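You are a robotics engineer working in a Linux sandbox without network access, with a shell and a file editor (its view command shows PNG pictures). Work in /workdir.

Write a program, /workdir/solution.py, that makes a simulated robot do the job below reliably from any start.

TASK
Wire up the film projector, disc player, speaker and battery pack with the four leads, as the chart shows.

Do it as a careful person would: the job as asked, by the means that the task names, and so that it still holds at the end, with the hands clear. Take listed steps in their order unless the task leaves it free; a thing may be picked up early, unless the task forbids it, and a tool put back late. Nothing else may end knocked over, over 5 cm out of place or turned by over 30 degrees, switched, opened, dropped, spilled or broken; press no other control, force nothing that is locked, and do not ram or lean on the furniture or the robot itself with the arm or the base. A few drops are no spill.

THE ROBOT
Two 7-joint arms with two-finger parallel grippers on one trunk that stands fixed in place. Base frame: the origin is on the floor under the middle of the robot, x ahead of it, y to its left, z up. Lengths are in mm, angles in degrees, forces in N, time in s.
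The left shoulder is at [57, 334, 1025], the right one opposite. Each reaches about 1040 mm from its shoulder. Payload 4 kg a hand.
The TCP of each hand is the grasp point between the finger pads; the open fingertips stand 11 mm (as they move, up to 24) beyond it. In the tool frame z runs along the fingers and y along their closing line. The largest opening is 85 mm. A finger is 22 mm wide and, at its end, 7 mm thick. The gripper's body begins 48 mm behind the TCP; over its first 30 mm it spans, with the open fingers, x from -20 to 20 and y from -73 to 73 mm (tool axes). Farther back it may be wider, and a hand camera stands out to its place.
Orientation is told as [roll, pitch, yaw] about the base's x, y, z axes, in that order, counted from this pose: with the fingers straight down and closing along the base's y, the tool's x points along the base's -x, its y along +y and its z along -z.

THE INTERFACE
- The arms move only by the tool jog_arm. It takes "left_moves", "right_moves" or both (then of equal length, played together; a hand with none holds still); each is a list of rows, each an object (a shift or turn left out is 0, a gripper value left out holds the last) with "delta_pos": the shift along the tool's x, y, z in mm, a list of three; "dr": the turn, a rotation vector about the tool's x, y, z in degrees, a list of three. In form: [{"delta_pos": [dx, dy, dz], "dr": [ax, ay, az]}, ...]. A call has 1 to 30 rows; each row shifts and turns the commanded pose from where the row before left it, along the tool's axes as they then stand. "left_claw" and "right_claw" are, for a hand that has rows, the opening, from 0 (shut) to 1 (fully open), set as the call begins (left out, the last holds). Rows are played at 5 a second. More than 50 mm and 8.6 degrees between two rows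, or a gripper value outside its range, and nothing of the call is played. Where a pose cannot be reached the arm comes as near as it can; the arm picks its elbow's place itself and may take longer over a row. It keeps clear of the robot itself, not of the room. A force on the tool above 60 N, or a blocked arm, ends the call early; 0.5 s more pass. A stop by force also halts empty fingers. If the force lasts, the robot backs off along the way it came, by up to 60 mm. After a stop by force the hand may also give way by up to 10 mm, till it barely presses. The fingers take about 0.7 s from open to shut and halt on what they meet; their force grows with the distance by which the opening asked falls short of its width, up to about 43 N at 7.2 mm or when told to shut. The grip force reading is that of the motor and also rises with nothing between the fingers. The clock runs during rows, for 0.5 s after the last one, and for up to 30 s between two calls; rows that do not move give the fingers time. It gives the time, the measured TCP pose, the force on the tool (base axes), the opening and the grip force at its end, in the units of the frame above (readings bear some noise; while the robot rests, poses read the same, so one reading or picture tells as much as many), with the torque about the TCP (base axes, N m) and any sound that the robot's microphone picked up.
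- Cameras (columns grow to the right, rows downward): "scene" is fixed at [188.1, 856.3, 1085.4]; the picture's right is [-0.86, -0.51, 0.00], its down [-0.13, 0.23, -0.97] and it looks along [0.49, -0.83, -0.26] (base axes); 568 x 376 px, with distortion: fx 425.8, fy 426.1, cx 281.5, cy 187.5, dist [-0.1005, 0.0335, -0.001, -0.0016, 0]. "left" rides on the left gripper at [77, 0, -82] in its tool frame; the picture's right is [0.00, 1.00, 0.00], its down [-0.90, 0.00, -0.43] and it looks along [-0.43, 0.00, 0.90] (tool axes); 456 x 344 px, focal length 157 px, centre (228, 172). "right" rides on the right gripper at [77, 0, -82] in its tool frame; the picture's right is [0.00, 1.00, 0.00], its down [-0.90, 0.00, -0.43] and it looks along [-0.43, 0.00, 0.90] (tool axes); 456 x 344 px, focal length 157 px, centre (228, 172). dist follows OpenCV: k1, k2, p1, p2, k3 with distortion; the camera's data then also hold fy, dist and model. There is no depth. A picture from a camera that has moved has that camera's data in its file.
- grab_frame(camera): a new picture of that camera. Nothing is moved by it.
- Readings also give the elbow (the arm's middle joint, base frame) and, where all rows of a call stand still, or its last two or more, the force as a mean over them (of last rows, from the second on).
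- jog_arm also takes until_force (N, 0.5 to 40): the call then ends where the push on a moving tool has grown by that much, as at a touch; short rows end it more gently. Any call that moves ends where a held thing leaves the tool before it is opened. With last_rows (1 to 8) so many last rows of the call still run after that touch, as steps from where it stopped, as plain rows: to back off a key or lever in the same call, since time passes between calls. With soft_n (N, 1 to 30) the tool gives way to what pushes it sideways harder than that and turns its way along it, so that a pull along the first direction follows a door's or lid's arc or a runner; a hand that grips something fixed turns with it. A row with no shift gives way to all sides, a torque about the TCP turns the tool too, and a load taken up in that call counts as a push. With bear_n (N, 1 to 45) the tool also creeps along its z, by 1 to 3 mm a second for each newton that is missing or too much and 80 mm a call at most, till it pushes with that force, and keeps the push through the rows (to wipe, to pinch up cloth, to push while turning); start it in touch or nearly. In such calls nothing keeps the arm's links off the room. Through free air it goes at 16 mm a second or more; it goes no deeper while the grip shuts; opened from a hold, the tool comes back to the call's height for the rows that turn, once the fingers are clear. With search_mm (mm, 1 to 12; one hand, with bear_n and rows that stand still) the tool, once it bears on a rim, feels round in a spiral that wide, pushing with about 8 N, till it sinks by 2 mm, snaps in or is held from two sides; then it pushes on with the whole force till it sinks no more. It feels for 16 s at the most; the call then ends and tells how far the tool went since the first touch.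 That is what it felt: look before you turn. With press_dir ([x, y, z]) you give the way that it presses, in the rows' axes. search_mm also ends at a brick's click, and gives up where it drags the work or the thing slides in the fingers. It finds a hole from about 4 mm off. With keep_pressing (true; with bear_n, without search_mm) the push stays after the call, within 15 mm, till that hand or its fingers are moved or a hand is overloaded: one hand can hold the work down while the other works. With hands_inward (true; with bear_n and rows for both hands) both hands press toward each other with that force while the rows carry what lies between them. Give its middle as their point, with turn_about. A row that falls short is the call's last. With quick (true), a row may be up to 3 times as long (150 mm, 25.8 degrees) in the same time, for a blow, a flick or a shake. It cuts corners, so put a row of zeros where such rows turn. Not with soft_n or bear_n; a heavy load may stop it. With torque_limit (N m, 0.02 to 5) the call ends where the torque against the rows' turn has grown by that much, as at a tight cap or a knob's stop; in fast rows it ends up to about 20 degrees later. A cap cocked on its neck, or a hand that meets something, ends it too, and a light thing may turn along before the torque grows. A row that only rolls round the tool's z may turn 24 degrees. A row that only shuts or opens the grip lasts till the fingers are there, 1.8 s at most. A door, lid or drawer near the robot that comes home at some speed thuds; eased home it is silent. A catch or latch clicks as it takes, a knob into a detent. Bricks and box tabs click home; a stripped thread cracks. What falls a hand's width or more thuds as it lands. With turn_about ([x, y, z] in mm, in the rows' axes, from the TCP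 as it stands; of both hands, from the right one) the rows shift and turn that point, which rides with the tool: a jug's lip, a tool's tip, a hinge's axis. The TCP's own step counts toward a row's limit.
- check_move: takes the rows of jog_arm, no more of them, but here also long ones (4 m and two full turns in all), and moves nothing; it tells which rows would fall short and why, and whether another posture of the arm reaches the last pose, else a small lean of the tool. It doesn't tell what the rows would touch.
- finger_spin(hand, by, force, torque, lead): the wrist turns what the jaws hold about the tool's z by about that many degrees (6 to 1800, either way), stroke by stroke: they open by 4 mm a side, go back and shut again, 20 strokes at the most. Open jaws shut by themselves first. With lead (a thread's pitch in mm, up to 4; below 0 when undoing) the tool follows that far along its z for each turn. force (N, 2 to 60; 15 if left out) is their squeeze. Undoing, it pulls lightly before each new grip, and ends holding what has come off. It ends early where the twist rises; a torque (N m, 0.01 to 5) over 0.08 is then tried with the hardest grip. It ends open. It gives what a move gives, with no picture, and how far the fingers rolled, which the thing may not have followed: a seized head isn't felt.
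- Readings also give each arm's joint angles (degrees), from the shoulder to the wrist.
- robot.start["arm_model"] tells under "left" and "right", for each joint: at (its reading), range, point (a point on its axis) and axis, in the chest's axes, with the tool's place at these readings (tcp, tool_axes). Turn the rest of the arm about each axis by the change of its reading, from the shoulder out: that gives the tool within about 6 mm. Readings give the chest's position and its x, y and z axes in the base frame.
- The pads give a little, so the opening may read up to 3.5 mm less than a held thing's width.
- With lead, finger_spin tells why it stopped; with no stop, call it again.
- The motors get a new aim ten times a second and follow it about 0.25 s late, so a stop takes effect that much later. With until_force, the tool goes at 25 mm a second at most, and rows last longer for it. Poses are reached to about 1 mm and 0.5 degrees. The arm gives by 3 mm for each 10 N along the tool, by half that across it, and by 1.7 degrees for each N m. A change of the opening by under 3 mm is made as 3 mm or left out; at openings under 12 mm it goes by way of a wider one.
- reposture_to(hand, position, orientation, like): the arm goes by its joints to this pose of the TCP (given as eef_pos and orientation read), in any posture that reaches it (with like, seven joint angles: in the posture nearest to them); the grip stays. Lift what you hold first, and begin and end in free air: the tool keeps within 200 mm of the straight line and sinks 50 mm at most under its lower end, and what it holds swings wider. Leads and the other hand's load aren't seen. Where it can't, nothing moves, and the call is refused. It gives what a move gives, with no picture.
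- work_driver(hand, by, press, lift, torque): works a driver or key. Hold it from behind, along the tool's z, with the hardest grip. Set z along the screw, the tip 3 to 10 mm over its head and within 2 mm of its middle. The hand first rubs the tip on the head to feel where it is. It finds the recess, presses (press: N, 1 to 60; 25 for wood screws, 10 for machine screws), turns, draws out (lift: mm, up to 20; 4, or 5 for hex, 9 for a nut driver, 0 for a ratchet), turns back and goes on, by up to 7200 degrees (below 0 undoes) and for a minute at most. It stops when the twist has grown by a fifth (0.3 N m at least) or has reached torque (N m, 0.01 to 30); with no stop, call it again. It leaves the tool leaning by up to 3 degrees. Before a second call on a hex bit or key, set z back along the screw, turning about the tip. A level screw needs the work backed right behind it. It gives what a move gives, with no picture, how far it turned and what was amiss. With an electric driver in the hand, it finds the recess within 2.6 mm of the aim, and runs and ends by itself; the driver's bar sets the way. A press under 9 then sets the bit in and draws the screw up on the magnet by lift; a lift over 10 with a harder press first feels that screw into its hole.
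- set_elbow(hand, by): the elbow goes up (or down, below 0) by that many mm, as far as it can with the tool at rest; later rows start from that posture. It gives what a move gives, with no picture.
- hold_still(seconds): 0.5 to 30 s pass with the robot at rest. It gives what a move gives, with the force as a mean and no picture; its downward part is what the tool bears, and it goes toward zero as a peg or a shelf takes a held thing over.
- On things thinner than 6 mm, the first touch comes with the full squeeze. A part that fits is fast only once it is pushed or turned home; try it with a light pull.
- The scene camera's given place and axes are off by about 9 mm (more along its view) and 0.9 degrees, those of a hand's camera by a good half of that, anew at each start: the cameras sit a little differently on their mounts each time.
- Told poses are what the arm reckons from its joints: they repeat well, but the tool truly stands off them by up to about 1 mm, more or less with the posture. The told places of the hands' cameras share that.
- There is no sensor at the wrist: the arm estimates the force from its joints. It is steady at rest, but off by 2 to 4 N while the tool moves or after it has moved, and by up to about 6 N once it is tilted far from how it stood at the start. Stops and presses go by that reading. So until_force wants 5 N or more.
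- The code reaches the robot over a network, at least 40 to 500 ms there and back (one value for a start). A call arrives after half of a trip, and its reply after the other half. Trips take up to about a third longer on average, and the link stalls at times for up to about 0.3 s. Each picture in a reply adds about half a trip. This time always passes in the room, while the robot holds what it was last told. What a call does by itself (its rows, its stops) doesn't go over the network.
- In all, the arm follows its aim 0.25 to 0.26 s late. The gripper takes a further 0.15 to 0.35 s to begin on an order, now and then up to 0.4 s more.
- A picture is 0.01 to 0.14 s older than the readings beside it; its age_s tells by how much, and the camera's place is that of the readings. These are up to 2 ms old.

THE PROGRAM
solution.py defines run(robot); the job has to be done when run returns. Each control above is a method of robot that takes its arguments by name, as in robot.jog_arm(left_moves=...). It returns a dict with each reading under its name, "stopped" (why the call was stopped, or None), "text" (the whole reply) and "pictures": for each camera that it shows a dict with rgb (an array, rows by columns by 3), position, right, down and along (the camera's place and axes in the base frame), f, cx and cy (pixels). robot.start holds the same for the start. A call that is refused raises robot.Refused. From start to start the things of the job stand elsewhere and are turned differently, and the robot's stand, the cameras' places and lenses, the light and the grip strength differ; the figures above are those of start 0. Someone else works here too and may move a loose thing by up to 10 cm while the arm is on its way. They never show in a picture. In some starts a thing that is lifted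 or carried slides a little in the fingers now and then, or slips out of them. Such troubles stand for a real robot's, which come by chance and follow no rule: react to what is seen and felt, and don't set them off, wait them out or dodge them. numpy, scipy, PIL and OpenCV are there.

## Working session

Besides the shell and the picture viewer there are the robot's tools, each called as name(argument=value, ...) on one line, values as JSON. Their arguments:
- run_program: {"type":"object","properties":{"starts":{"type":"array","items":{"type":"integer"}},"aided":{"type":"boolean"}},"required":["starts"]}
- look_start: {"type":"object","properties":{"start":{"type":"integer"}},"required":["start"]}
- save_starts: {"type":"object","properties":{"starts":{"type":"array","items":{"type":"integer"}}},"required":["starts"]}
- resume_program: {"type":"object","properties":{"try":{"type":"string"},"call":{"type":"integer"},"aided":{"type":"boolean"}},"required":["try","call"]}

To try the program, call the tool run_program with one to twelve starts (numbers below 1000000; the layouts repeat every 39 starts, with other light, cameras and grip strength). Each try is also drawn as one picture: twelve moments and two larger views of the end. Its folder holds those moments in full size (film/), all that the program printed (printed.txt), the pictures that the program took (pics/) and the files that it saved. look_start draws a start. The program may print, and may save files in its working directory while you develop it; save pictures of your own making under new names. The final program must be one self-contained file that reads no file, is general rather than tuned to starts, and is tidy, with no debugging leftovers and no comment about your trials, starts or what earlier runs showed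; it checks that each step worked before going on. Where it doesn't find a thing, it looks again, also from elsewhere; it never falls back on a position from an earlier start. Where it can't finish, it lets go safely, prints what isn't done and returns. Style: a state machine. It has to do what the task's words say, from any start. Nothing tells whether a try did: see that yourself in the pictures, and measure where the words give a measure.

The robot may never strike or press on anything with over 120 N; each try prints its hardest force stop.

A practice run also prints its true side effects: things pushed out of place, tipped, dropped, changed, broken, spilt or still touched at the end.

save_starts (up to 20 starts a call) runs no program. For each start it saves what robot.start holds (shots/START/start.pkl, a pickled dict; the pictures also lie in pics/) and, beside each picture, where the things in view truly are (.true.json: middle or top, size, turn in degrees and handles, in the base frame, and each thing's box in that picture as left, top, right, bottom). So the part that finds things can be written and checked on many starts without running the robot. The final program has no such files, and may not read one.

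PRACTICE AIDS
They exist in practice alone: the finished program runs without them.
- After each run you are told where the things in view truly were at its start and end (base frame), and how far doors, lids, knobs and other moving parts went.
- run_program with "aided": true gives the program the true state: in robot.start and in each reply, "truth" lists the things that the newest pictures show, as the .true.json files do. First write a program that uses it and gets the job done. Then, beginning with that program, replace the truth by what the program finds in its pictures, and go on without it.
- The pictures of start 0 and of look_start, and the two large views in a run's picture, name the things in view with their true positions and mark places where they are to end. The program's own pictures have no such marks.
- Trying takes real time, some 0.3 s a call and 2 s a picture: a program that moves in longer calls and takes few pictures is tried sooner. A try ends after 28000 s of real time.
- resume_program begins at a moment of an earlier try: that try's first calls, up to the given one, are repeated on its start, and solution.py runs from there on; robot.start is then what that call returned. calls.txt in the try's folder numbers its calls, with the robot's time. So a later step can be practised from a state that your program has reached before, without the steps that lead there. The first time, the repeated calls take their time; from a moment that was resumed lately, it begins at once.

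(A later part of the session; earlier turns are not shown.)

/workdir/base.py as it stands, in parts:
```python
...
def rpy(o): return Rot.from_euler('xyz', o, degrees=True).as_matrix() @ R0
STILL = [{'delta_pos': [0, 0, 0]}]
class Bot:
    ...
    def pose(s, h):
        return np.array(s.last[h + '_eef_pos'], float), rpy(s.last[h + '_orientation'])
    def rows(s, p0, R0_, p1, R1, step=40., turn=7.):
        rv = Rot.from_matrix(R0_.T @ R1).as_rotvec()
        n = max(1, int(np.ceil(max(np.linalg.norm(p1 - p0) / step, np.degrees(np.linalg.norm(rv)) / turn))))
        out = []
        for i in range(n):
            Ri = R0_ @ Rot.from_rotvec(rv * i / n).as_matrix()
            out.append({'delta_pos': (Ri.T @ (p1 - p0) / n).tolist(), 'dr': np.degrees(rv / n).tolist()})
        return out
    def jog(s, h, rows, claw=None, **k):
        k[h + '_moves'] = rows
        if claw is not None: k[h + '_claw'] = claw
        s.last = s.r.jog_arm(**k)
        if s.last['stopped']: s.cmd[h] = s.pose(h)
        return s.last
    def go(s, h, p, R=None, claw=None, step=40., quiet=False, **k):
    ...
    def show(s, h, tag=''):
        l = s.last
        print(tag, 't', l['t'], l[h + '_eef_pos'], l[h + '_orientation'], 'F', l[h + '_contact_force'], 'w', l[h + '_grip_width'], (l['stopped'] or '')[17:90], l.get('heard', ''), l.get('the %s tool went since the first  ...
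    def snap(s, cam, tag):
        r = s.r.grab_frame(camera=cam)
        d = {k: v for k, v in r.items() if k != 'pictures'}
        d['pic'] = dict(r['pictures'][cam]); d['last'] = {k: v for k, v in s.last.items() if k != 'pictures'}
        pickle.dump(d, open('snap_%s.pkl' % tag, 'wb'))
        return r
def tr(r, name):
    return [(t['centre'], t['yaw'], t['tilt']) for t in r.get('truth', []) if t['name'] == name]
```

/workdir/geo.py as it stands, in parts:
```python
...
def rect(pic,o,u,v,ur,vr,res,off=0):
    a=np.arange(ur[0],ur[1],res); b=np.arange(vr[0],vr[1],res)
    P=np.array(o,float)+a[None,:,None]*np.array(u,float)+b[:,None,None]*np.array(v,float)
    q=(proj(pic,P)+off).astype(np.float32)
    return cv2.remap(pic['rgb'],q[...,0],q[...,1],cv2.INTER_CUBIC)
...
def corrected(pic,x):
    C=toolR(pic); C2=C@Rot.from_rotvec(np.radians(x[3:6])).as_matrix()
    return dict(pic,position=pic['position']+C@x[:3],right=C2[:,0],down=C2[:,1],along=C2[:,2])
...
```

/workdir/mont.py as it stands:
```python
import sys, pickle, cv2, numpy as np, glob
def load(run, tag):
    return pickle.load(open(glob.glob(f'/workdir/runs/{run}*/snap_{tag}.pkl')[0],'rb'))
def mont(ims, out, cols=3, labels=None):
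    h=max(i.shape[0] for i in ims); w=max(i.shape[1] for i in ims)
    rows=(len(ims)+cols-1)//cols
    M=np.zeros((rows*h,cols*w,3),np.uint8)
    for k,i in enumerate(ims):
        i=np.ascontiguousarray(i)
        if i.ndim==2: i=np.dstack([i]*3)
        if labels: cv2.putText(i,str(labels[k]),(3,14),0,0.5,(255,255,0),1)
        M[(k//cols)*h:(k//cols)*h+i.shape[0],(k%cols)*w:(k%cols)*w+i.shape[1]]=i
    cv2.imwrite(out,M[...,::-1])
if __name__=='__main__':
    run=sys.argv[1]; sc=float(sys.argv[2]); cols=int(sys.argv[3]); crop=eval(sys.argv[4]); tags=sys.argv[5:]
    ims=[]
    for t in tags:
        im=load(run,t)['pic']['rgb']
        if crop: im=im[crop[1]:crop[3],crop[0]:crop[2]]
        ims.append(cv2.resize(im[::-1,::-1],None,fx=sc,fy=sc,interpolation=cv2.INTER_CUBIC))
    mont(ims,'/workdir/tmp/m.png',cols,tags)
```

```bash
cd /workdir; cut -c1-170 runs/006_start0/printed.txt | grep -v RESYNC | head -98
```

```text
go [420.0, 480.0, 1000.0] t 1.8 [419.9, 479.9, 999.9] [-0.2, -0.1, 0.0] F [0.5, -3.2, 0.6] w 85.2   
go [641.6, -53.0, 827.8] t 4.2 [641.7, -52.6, 828.1] [-0.2, -19.6, -23.0] F [-0.9, -0.3, -0.6] w 26.4   
go [641.6, -53.0, 767.8] t 5.7 [641.8, -52.8, 767.0] [-0.2, -19.7, -22.9] F [-0.6, -0.2, 0.5] w 26.4   
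closed t 7.6 [641.7, -53.0, 767.2] [0.3, -20.0, -23.1] F [-0.1, -0.8, 0.0] w 12.0   
[([686.0, 26.0, 746.0], -113.0, 90), ([651.0, -57.0, 746.0], -113.0, 90)]
go [641.7, -53.0, 807.2] t 9.4 [641.8, -53.4, 805.6] [0.2, -20.0, -23.1] F [0.2, -0.6, 0.4] w 12.0   
go [681.3, 49.7, 797.3] t 11.6 [681.7, 49.2, 797.7] [-0.2, -20.1, -0.1] F [-0.6, -1.3, -2.0] w 12.0   
[([688.0, 33.0, 746.0], -139.0, 90), ([692.0, 49.0, 776.0], -90.0, 91)]
red plug 3 0 before [-2.8  3.3 -0.3] after [-0.1  2.6 -0.4] [-1.3, 0.7, -1.1] True None
red plug 2 0 before [-2.4  2.   1. ] after [ 0.2  1.9 -0.8] [-0.7, 2.4, 0.7] True None
red plug 1.3 0 before [-2.5  1.6  1.2] after [0.6 1.7 0. ] [-0.2, 1.4, 0.6] True None
red plug 0.7 0 before [-2.   0.6  1.2] after [1.3 1.3 0. ] [1.2, 0.9, 1.0] True None
red plug -0.7 0 before [-2.8 -1.4  1. ] after [ 1.7 -0.4  0.3] [-5.9, 1.0, -0.1] False None
red plug -1.3 0 before [-3.1 -2.   0.4] after [ 1.7 -0.3 -0.1] [-5.7, 2.5, 0.5] False None
red plug -2 0 before [-2.5 -2.4 -0.1] after [ 1.4 -0.7  0. ] [-5.8, -1.1, 0.4] False None
red plug 0 2 before [-2.8 -0.4  2.5] after [1.4 0.4 0.7] [-7.4, 1.0, -1.6] False None
red plug 0 1.3 before [-2.8 -0.2  1.8] after [1.6 0.5 0.3] [-5.4, -0.1, -1.9] False None
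red plug 0 0.7 before [-2.7 -0.5  1.4] after [ 2.1  0.6 -0.3] [-6.6, -1.9, 2.5] False None
red plug 0 -0.7 before [-2.3 -0.8 -0.6] after [ 1.8  0.6 -0.6] [-7.3, -1.1, -0.3] False None
red plug 0 -1.3 before [-1.5  0.3 -0.7] after [ 1.3  0.1 -1.4] [-1.3, -1.4, -3.0] True None
red plug 0 -2 before [-2.9 -0.5 -2.4] after [ 1.4  0.3 -1.6] [-7.8, -0.3, 1.6] False None
red plug 0 0 before [-3.1 -0.1 -0.1] after [ 2.1  0.6 -0.2] [-7.6, 0.9, 0.8] False None
0 [0.5 0.1 0.6] [-3.1, 0.7, 1.2] [-0.1, -20.4, 0.2] None None
1 [ 0.8 -0.3  0.6] [-4.4, 0.6, 1.6] [-0.1, -20.3, 0.2] None None
2 [ 0.8 -0.3  0.6] [-4.7, 0.7, 1.8] [-0.1, -20.3, 0.2] None None
3 [ 1.4 -0.1  0.4] [-5.6, 0.2, 2.2] [-0.2, -20.2, 0.1] None None
4 [ 1.6 -0.1  0.3] [-6.4, 0.6, 2.2] [-0.1, -20.2, 0.2] None None
5 [ 1.8 -0.1  0.1] [-7.3, 0.3, 1.6] [-0.2, -20.0, 0.2] None None
6 [ 2.5  0.1 -0.5] [-9.0, -0.2, 2.0] [-0.2, -19.9, 0.2] None None
7 [ 2.9  0.3 -0.8] [-9.8, -0.4, 2.5] [-0.2, -19.9, 0.2] None None
8 [ 3.   0.3 -0.7] [-10.2, -0.6, 1.9] [-0.3, -19.8, 0.2] None None
9 [ 3.7  0.2 -0.8] [-11.9, -1.0, 3.6] [-0.3, -19.8, 0.2] None None
10 [ 3.6  0.2 -0.8] [-12.0, -1.1, 2.7] [-0.3, -19.7, 0.3] None None
11 [ 6.   0.7 -2.2] [-20.3, -1.9, 3.6] [-0.2, -19.1, -0.2] None None
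12 [ 6.1  0.7 -2.3] [-22.0, -2.4, 4.0] [-0.2, -19.0, -0.2] None None
13 [ 6.1  0.7 -2.5] [-23.6, -3.4, 3.8] [-0.3, -18.8, -0.2] None None
14 [ 6.8  0.7 -3.5] [-33.1, -4.2, 3.0] [-0.2, -19.4, 0.0] None None
15 [11.5  0.8 -2.8] [-37.4, -5.4, 1.5] [-0.2, -19.2, 0.4] None None
[([689.0, 35.0, 746.0], -148.0, 90), ([713.0, 51.0, 773.0], -90.0, 100)]
go [708.1, 50.4, 795.0] t 88.6 [708.0, 50.3, 794.8] [-0.1, -19.6, 0.3] F [-33.8, -4.7, 2.8] w 12.0   
go [691.8, 55.9, 855.6] t 91.5 [709.2, 50.6, 859.1] [0.6, -22.3, -0.3] F [-0.1, 0.2, -2.0] w 26.4   
[([689.0, 35.0, 746.0], -148.0, 90), ([713.0, 50.0, 773.0], -90.0, 99)]
go [638.3, -103.8, 827.8] t 94.2 [639.0, -101.6, 830.3] [0.2, -20.1, -0.7] F [-2.1, 0.3, -0.1] w 35.2   
go [638.3, -103.8, 767.8] t 96.5 [639.2, -102.3, 770.4] [0.2, -20.1, -0.7] F [1.1, 0.8, -1.9] w 35.2   
closed t 98.5 [639.1, -102.1, 770.3] [0.2, -20.1, -1.2] F [0.9, 0.8, -2.1] w 21.2   
[([654.0, 166.0, 746.0], -91.0, 90), ([648.0, -102.0, 746.0], -91.0, 90)]
go [639.1, -102.1, 810.3] t 100.0 [640.0, -100.8, 812.9] [0.2, -20.0, -1.2] F [-1.9, 0.6, -2.5] w 21.2   
go [683.0, -13.5, 800.4] t 101.2 [683.4, -11.9, 802.6] [-0.2, -20.2, 0.0] F [1.0, -1.4, -0.6] w 21.2   
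[([654.0, 166.0, 746.0], -95.0, 90), ([693.0, -11.0, 779.0], -90.0, 90)]
blue plug 3 0 before [-2.9  4.6  1.6] after [-0.1  4.9  2.6] [-0.6, -1.7, -0.8] True None
blue plug 2 0 before [-2.6  1.4 -1.2] after [ 0.3  1.5 -0.2] [-0.4, 0.3, -1.9] True None
blue plug 1.3 0 before [-2.8  1.5 -1.1] after [ 0.1  1.7 -0.1] [-0.3, -1.5, -1.6] True None
blue plug 0.7 0 before [-2.7  0.4 -0.2] after [ 1.6  0.7 -0.1] [-7.0, -0.4, 0.7] False None
blue plug -0.7 0 before [-3.  -1.  -0.9] after [2.2 0.1 0.2] [-2.3, -0.3, -1.3] True None
blue plug -1.3 0 before [-3.  -2.1 -0.5] after [-0.2 -1.7 -0.6] [-1.0, 0.2, -1.4] True None
blue plug -2 0 before [-2.4 -2.4  0.4] after [-0.3 -1.2  0.2] [-0.5, -1.2, -0.3] True None
blue plug 0 2 before [-2.8 -1.9  2.5] after [2.  0.  1.1] [-7.3, 0.2, 1.6] False None
blue plug 0 1.3 before [-2.7 -1.7  1.5] after [ 1.6 -0.2  0.8] [-7.0, -0.5, -0.3] False None
blue plug 0 0.7 before [-3.1 -2.1  0.2] after [ 2.  -0.1  0.9] [-6.2, -0.8, 1.5] False None
blue plug 0 -0.7 before [-2.1 -1.5 -1.6] after [ 2.1  0.  -0.2] [-7.1, 1.9, 1.4] False None
blue plug 0 -1.3 before [-1.9 -1.9 -1.4] after [ 1.9  0.2 -0.4] [-8.4, -0.8, 2.2] False None
blue plug 0 -2 before [-2.1 -1.6 -2.1] after [ 2.1  0.  -1.3] [-1.2, 2.4, -2.4] True None
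blue plug 0 0 before [-2.3 -1.8 -1.6] after [ 1.5  0.1 -1.4] [-6.3, 0.8, -1.2] False None
0 [-0.1 -1.3 -0.8] [-2.2, 0.1, 0.1] [-0.1, -19.7, 0.0] None None
1 [-0.1 -1.1 -0.7] [-4.3, 0.0, 0.8] [-0.1, -19.7, 0.0] None None
2 [ 0.3 -0.8 -1.4] [-3.3, -0.2, -0.1] [-0.2, -19.6, 0.1] None None
3 [ 1.2 -0.1 -1.3] [-6.3, -0.4, -0.6] [-0.1, -19.5, 0.1] None None
4 [ 1.2 -0.2 -1.4] [-6.8, -0.5, -1.1] [-0.2, -19.4, 0.1] None None
5 [ 1.8 -0.1 -1.4] [-7.9, -0.3, -0.1] [-0.2, -19.4, 0.1] None None
6 [ 2.1  0.  -1.3] [-8.9, -0.7, 0.5] [-0.2, -19.3, 0.1] None None
7 [ 2.2  0.2 -1.4] [-9.8, -0.2, 0.3] [-0.1, -19.2, 0.2] None None
8 [ 2.5  0.2 -1.4] [-11.2, -1.1, 1.8] [-0.2, -19.3, 0.1] None None
9 [ 2.5  0.3 -1.5] [-11.6, -1.2, 1.0] [-0.2, -19.2, 0.2] None None
10 [ 7.   0.6 -1.3] [-15.9, -0.6, 1.2] [-0.1, -19.5, 0.3] None None
11 [ 8.7  0.6 -1.2] [-15.8, -0.1, 1.4] [0.0, -19.6, 0.3] snap None
12 [ 8.8  0.6 -1.2] [-17.5, -1.1, 2.3] [-0.1, -19.5, 0.3] None None
13 [ 8.8  0.6 -1.2] [-19.7, -1.2, 3.1] [-0.1, -19.3, 0.3] None None
14 [ 8.8  0.6 -1.2] [-19.5, -1.1, 3.0] [-0.1, -19.3, 0.2] None None
15 [ 8.8  0.5 -1.3] [-21.8, -1.3, 3.7] [-0.2, -19.1, 0.2] None None
16 [ 8.9  0.5 -1.3] [-23.8, -2.5, 4.4] [-0.3, -19.0, 0.2] None None
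17 [ 8.9  0.7 -1.3] [-36.3, -5.0, 7.1] [-0.4, -18.9, 0.3] None None
[([653.0, 166.0, 746.0], -100.0, 90), ([716.0, -13.0, 776.0], -90.0, 91)]
go [707.4, -12.7, 799.7] t 177.8 [707.2, -12.9, 799.5] [0.2, -20.1, -0.1] F [-35.2, -4.8, 6.8] w 20.8   
go [692.5, -8.5, 860.4] t 181.4 [708.6, -12.0, 861.4] [0.8, -23.0, -0.5] F [-0.3, 0.2, -1.5] w 34.8   
[([653.0, 166.0, 746.0], -100.0, 90), ([716.0, -13.0, 776.0], -90.0, 91)]
go [641.9, -195.3, 827.8] t 184.1 [641.8, -194.6, 827.4] [0.1, -19.9, -8.1] F [-2.3, 1.5, -2.4] w 24.8   
go [641.9, -195.3, 767.8] t 186.3 [642.6, -195.3, 767.8] [0.1, -20.0, -8.1] F [0.1, 0.5, -1.3] w 24.8   
closed t 188.4 [642.5, -195.1, 767.7] [0.1, -19.9, -8.1] F [0.1, 0.6, -1.3] w 10.8   
[([654.0, -196.0, 746.0], -98.0, 90), ([640.0, -296.0, 745.0], -98.0, 90)]
go [642.5, -195.1, 807.7] t 189.4 [643.0, -195.0, 808.4] [0.1, -19.9, -8.1] F [-0.7, -1.1, -1.7] w 10.8   
go [677.6, -140.5, 798.1] t 190.6 [678.0, -140.3, 798.7] [0.1, -19.8, -0.1] F [-0.4, -0.5, -0.9] w 10.8   
[([690.0, -140.0, 777.0], -90.0, 90), ([641.0, -295.0, 745.0], -119.0, 90)]
green plug 3 0 before [-2.9  2.8  0.1] after [ 0.6  3.9 -0.6] [0.7, 1.9, -1.5] True None
green plug 2 0 before [-2.5  1.3  1.1] after [3.5 0.2 0.1] [-2.7, -0.9, -1.3] False None
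green plug 1.3 0 before [-2.4 -0.   0.3] after [3.8 0.  0.1] [-4.0, 1.0, -1.4] False None
green plug 0.7 0 before [-1.9 -0.   0.9] after [3.9 0.2 0. ] [-4.2, -0.5, -0.7] False None
green plug -0.7 0 before [-2.5 -1.4  0.5] after [ 4.  -0.3  0.1] [-5.4, 1.4, -1.4] False None
green plug -1.3 0 before [-1.9 -2.1  0.8] after [ 3.5 -0.3  0.2] [-4.3, 2.4, -1.9] False None
```

```bash
cd /workdir; sed -n 1,14p runs/006_start0/calls.txt; grep -n grab runs/006_start0/calls.txt | tr '\n' ';'
cat > exp5.py <<'EOF'
def run(robot):
    b = Bot(robot); h = 'right'
    R = rpy([0, -20, 0]); base = np.array([696.3, 49.7, 797.3])
    b.go(h, base + [-3, 0, 0], R)
    d = R.T @ [1, 0, 0]
    pt = R.T @ np.array([34, 0, -20.5])
    for F in (12, 20, 28, 36, 44):
        b.jog(h, STILL * 5, bear_n=F, search_mm=3, press_dir=d.tolist(), turn_about=pt.tolist()); b.show(h, 'search %d' % F)
        r = robot.grab_frame(camera=h); print(tr(r, 'red plug'))
        if b.last.get('heard'): break
EOF
cat base.py exp5.py > solution.py
```

```text
1 1.8 s jog_arm
2 4.2 s jog_arm
3 4.4 s grab_frame
4 5.7 s jog_arm
5 5.9 s grab_frame
6 7.6 s jog_arm
7 7.7 s grab_frame
8 9.4 s jog_arm
9 11.6 s jog_arm
10 11.7 s grab_frame
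11 12.7 s jog_arm
12 14.3 s jog_arm
13 15.9 s jog_arm
14 16.8 s jog_arm
3:3 4.4 s grab_frame;5:5 5.9 s grab_frame;7:7 7.7 s grab_frame;10:10 11.7 s grab_frame;84:84 87.7 s grab_frame;88:88 91.7 s grab_frame;90:90 94.4 s grab_frame;92:92 96.6 s grab_frame;94:94 98.7 s grab_frame;97:97 101.3 s grab_frame;173:173 176.8 s grab_frame;177:177 181.5 s grab_frame;179:179 184.2 s grab_frame;181:181 186.4 s grab_frame;183:183 188.5 s grab_frame;186:186 190.8 s grab_frame;264:264 267.6 s grab_frame;268:268 271.5 s grab_frame;270:270 273.2 s grab_frame;
```

resume_program(try="006_start0", call=9, aided=true)

```text
start 0: the program ran to its end; ended at 80 s after 11 calls; force stops 0; side effects: none; picture: runs/007_start0/film.png
truly, at the start (base frame, mm): white lead middle [457.0, 356.0, 738.0]; white plug middle [537.0, 439.0, 745.0], turned -81.0 degrees; white plug middle [560.0, 301.0, 745.0], turned -81.0 degrees; blue lead middle [546.0, 33.0, 742.0]; blue plug middle [654.0, 166.0, 746.0], turned -91.0 degrees; blue plug middle [648.0, -104.0, 746.0], turned -91.0 degrees; red lead middle [589.0, 18.0, 742.0]; red plug middle [686.0, 26.0, 746.0], turned -113.0 degrees; red plug middle [651.0, -57.0, 746.0], turned -113.0 degrees; green lead middle [558.0, -234.0, 742.0]; green plug middle [654.0, -197.0, 745.0], turned -98.0 degrees; green plug middle [640.0, -296.0, 745.0], turned -98.0 degrees
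truly, at the end (base frame, mm): white lead middle [457.0, 356.0, 738.0]; white plug middle [537.0, 439.0, 745.0], turned -81.0 degrees; white plug middle [560.0, 301.0, 745.0], turned -81.0 degrees; blue lead middle [546.0, 33.0, 742.0]; blue plug middle [654.0, 166.0, 746.0], turned -91.0 degrees; blue plug middle [648.0, -104.0, 746.0], turned -91.0 degrees; red lead middle [631.0, 80.0, 751.0]; red plug middle [691.0, 36.0, 746.0], turned -150.0 degrees; red plug middle [711.0, 52.0, 774.0], turned -96.0 degrees; green lead middle [558.0, -234.0, 742.0]; green plug middle [654.0, -197.0, 745.0], turned -98.0 degrees; green plug middle [640.0, -296.0, 745.0], turned -98.0 degrees; film projector middle [821.0, -45.0, 788.0], turned -90.0 degrees; battery pack middle [810.0, 180.0, 788.0], turned -90.0 degrees; disc player middle [795.0, 369.0, 774.0], turned -90.0 degrees; wiring chart middle [1029.0, 144.0, 908.0], turned -96.0 degrees
go [693.3, 49.7, 797.3] t 13.2 [692.6, 50.2, 797.4] [0.3, -19.9, -0.2] F [-2.1, 0.0, -1.9] w 12.0   
search 12 t 30.7 [701.1, 49.8, 797.2] [0.6, -19.4, -0.1] F [-8.8, -1.2, 1.0] w 12.0   [3.9, -0.7, 0.8]
[([689.0, 35.0, 746.0], -146.0, 90), ([711.0, 50.0, 775.0], -90.0, 94)]
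search 20 t 47.8 [702.1, 48.9, 795.0] [0.6, -19.7, 0.3] F [-9.4, 3.0, 2.8] w 11.6   [1.0, -0.8, -2.3]
[([689.0, 35.0, 746.0], -148.0, 90), ([711.0, 50.0, 773.0], -90.0, 99)]
search 28 t 64.9 [702.5, 48.2, 796.6] [-0.4, -18.8, 1.2] F [-8.5, 5.8, -3.2] w 11.6   [0.4, -0.7, 1.7]
[([690.0, 35.0, 746.0], -148.0, 90), ([711.0, 49.0, 774.0], -88.0, 97)]
search 36 t 76.7 [703.5, 53.6, 802.7] [-4.6, -19.0, 1.8] F [-9.7, 0.1, 1.2] w 10.8   [0.8, 5.4, 6.0]
[([691.0, 36.0, 746.0], -149.0, 90), ([711.0, 51.0, 776.0], -93.0, 89)]
search 44 t 80.2 [707.4, 54.3, 808.0] [-4.6, -19.6, 1.6] F [-2.7, -1.9, 0.9] w 0.0 (right hand): the held thing left the tool; the commanded pose is now the  [4.1, 0.7, 5.3]
[([691.0, 36.0, 746.0], -150.0, 90), ([711.0, 52.0, 774.0], -96.0, 96)]
```

```bash
cd /workdir; cat > exp6.py <<'EOF'
def run(robot):
    b = Bot(robot); h = 'right'
    R = rpy([0, -20, 0]); base = np.array([696.3, 49.7, 797.3])
    b.go(h, base + [-3, 0, 0], R)
    c = base.copy()
    for i in range(16):
        c[0] += 2.5
        e = b.pose(h)[0] - base
        F = np.array(b.last[h + '_contact_force'])
        c[1:] += -0.7 * e[1:] + 0.15 * F[1:]
        b.jog(h, b.rows(*b.cmd[h], c, R) + STILL * 2); b.cmd[h] = (c.copy(), R)
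        b.show(h, str(np.round(c - base, 1)))
        r = robot.grab_frame(camera=h); print('    ', tr(r, 'red plug')[-1], b.last[h + '_torque'])
        if b.last.get('heard') or b.last['stopped']: break
    b.snap(h, 'in')
EOF
cat base.py exp6.py > solution.py
```

```text
(no output)
```

resume_program(try="006_start0", call=9, aided=true)

```text
start 0: the program ran to its end; ended at 25 s after 18 calls; force stops 0; side effects: fp red lead b is still touched; picture: runs/008_start0/film.png
truly, at the start (base frame, mm): white lead middle [457.0, 356.0, 738.0]; white plug middle [537.0, 439.0, 745.0], turned -81.0 degrees; white plug middle [560.0, 301.0, 745.0], turned -81.0 degrees; blue lead middle [546.0, 33.0, 742.0]; blue plug middle [654.0, 166.0, 746.0], turned -91.0 degrees; blue plug middle [648.0, -104.0, 746.0], turned -91.0 degrees; red lead middle [589.0, 18.0, 742.0]; red plug middle [686.0, 26.0, 746.0], turned -113.0 degrees; red plug middle [651.0, -57.0, 746.0], turned -113.0 degrees; green lead middle [558.0, -234.0, 742.0]; green plug middle [654.0, -197.0, 745.0], turned -98.0 degrees; green plug middle [640.0, -296.0, 745.0], turned -98.0 degrees
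truly, at the end (base frame, mm): white lead middle [457.0, 356.0, 738.0]; white plug middle [537.0, 439.0, 745.0], turned -81.0 degrees; white plug middle [560.0, 301.0, 745.0], turned -81.0 degrees; blue lead middle [546.0, 33.0, 742.0]; blue plug middle [654.0, 166.0, 746.0], turned -91.0 degrees; blue plug middle [648.0, -104.0, 746.0], turned -91.0 degrees; red lead middle [631.0, 73.0, 755.0]; red plug middle [690.0, 34.0, 746.0], turned -147.0 degrees; red plug middle [717.0, 50.0, 776.0], turned -90.0 degrees; green lead middle [558.0, -234.0, 742.0]; green plug middle [654.0, -197.0, 745.0], turned -98.0 degrees; green plug middle [640.0, -296.0, 745.0], turned -98.0 degrees; film projector middle [821.0, -45.0, 788.0], turned -90.0 degrees; battery pack middle [810.0, 180.0, 788.0], turned -90.0 degrees; disc player middle [795.0, 369.0, 774.0], turned -90.0 degrees; speaker middle [810.0, -265.0, 825.0], turned -90.0 degrees
go [693.3, 49.7, 797.3] t 13.2 [693.6, 50.5, 797.5] [0.3, -19.9, -0.2] F [-2.2, 0.2, -2.0] w 12.0   
[ 2.5 -0.5 -0.4] t 14.4 [697.1, 50.0, 796.3] [0.2, -19.7, -0.1] F [-4.6, 1.1, -1.9] w 12.0   
     ([707.0, 50.0, 775.0], -90.0, 90) [-0.25, -0.4, -0.01]
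[ 5.  -0.6 -0. ] t 15.9 [697.9, 50.1, 796.2] [0.1, -19.4, -0.1] F [-9.0, -0.2, -0.6] w 12.0   
     ([708.0, 50.0, 775.0], -90.0, 90) [-0.36, -0.44, -0.11]
[ 7.5 -0.9  0.7] t 17.4 [698.0, 50.1, 796.4] [0.0, -19.2, 0.0] F [-13.5, -1.2, 0.9] w 12.0   
     ([708.0, 50.0, 775.0], -90.0, 90) [-0.39, -0.37, -0.13]
[10.  -1.3  1.4] t 18.9 [699.9, 49.7, 796.8] [0.1, -19.2, 0.0] F [-12.5, 0.0, -0.2] w 12.0   
     ([710.0, 50.0, 776.0], -90.0, 90) [-0.42, -0.37, -0.1]
[12.5 -1.3  1.7] t 20.4 [700.7, 49.9, 797.1] [0.0, -18.9, -0.1] F [-15.8, -1.2, 1.2] w 12.0   
     ([710.0, 50.0, 776.0], -90.0, 90) [-0.53, -0.29, -0.22]
[15.  -1.7  2.1] t 21.8 [701.0, 50.1, 797.1] [-0.1, -18.7, -0.1] F [-18.7, -2.3, 1.9] w 12.0   
     ([711.0, 50.0, 776.0], -90.0, 90) [-0.46, -0.21, -0.28]
[17.5 -2.3  2.5] t 23.3 [702.5, 50.5, 796.9] [0.0, -18.5, 0.1] F [-20.3, -1.7, 1.0] w 12.0   
     ([712.0, 51.0, 776.0], -90.0, 90) [-0.43, -0.17, -0.3]
[20.  -3.1  2.9] t 24.8 [706.6, 50.2, 796.8] [0.2, -18.7, 0.3] F [-17.2, -0.3, 0.5] w 12.0  snap 
     ([717.0, 50.0, 776.0], -90.0, 91) [-0.34, -0.17, -0.03]
```

```bash
cd /workdir; python3 -c "
from geo import *
xr=np.load('tmp/cam0R.npy'); xl=np.load('tmp/cam0L.npy')
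ims=[]
for run,t,x,c,yaw,h in [('003','b',xl,[560,300,740.3],9,10),('003','c',xl,[537,438,740.3],9,9),('006','bpre',xr,[648,-104.3,740.8],-1,12),('006','rpre',xr,[651,-57.3,740.8],-23,12),('006','gpre',xr,[654,-197.3,740.8],-8,11)]:
  for dz in (h/2,h):
    a=np.radians(yaw); f=np.array([np.cos(a),np.sin(a),0]); l=np.array([-np.sin(a),np.cos(a),0])
    im=rect(corrected(load(run,t)['pic'],x),np.array(c)+[0,0,dz],-l,-f,(-13,13),(-35,35),1/6.5)
    for k in range(0,70,5): cv2.line(im,(0,int(k*6.5)),(8 if k!=35 else 20,int(k*6.5)),(255,255,0))
    ims.append(im)
mont(ims,'tmp/m2.png',10)
A=cv2.imread('tmp/m2.png')
ims=[]
for run,t in [('004','grip'),('004','front'),('006','rgrip'),('006','rfront'),('006','bgrip'),('006','bfront'),('006','ggrip'),('006','gfront')]:
    im=load(run,t)['pic']['rgb'][::-1,::-1][95:185,200:255]
    ims.append(cv2.resize(im,(211,345),interpolation=cv2.INTER_CUBIC))
mont(ims,'tmp/m.png',8)
B=cv2.imread('tmp/m.png')
cv2.imwrite('tmp/m.png',np.vstack([A[:,:1688],B]))
"
```

```text
(no output)
```

View /workdir/tmp/m.png

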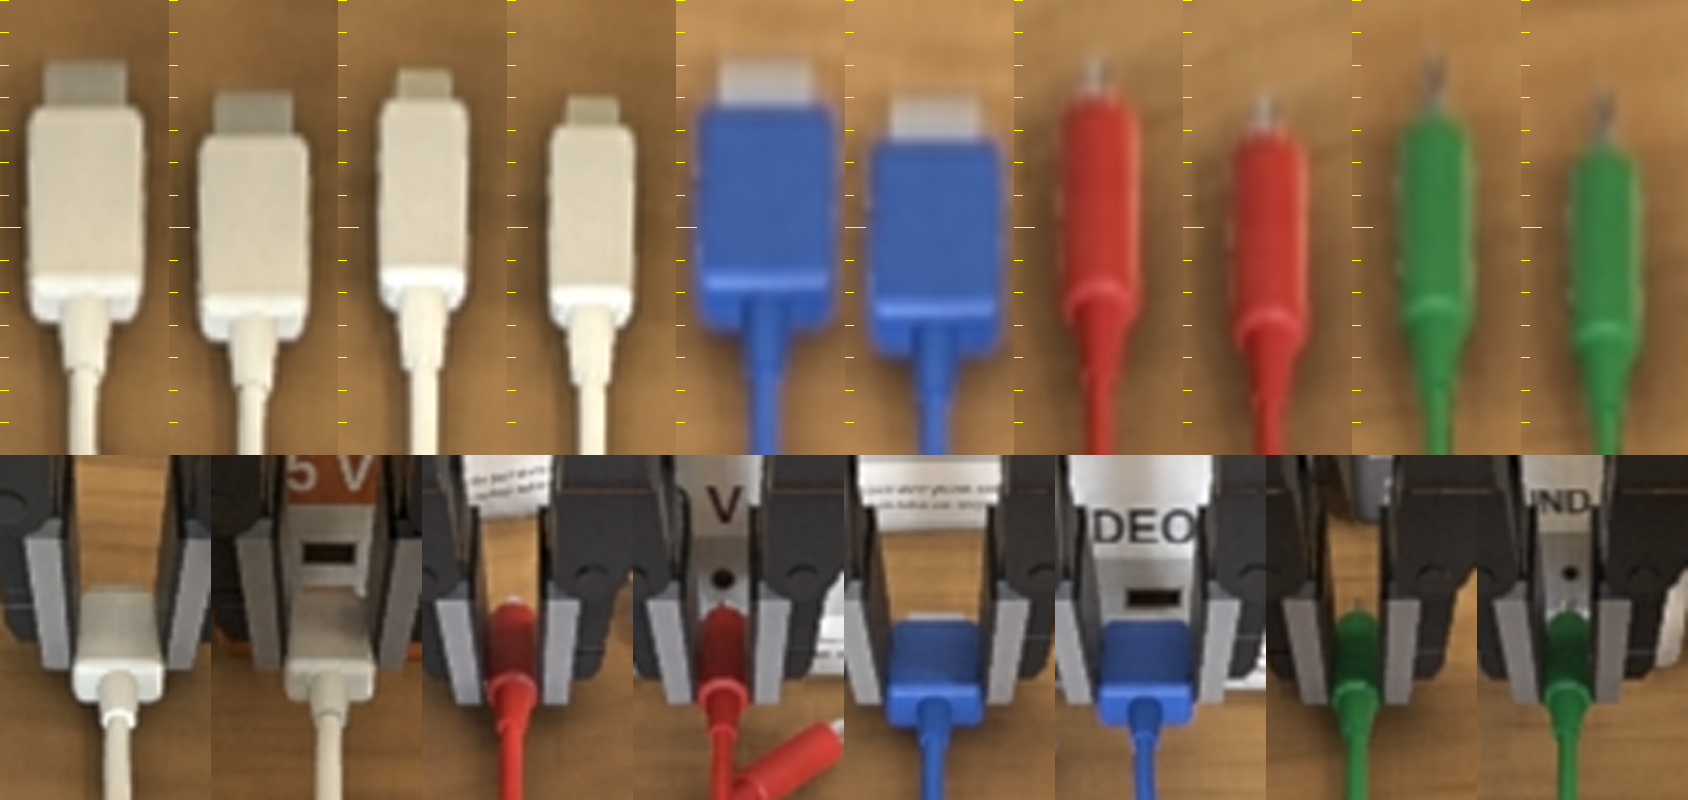

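```bash
cd /workdir; cat > exp7.py <<'EOF'
def run(robot):
    b = Bot(robot)
    T = {}
    def snap(h, tag):
        r = b.snap(h, tag)
        for t in r['truth']:
            T[t['name'] if 'plug' not in t['name'] else (t['name'], tuple(t['centre']))] = t
    b.go('left', [500, 280, 930], rpy([0, -28, 0]), quiet=True); b.go('right', [500, -260, 930], rpy([0, -28, 0]), quiet=True)
    snap('left', 'firstL'); snap('right', 'firstR')
    dev = T.get('film projector', T.get('battery pack'))
    if 'film projector' in T: x, y = dev['centre'][0] - 91, dev['centre'][1]
    else: x, y = dev['centre'][0] - 80, dev['centre'][1] - 225
    b.go('left', [x - 130, y + 360, 880], rpy([0, -10, 0]), quiet=True); b.go('right', [x - 130, y - 110, 880], rpy([0, -10, 0]), quiet=True)
    snap('left', 'overL'); snap('right', 'overR')
    plugs = sorted([t for k, t in T.items() if isinstance(k, tuple)], key=lambda t: -t['centre'][1])
    for h, ps in (('left', [plugs[0], plugs[1], plugs[2]]), ('right', [plugs[-1], plugs[-3], plugs[-4]])):
        for i, t in enumerate(ps):
            yaw = t['yaw'] + 90; f = np.array([np.cos(np.radians(yaw)), np.sin(np.radians(yaw)), 0])
            p = np.array(t['centre']) - 10 * f; p[2] = 825
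            b.go(h, p, rpy([0, -20, yaw]), quiet=True); snap(h, 'hover%s%d' % (h[0].upper(), i))
        b.go(h, [x - 90, y + (330 if h == 'left' else -130), 850], rpy([0, -35, 0]), quiet=True); snap(h, 'near' + h[0].upper())
        b.go(h, [450, 500 if h == 'left' else -500, 950], rpy([0, 0, 0]), quiet=True)
    pickle.dump(T, open('truth.pkl', 'wb'))
EOF
cat base.py exp7.py > solution.py
```

```text
(no output)
```

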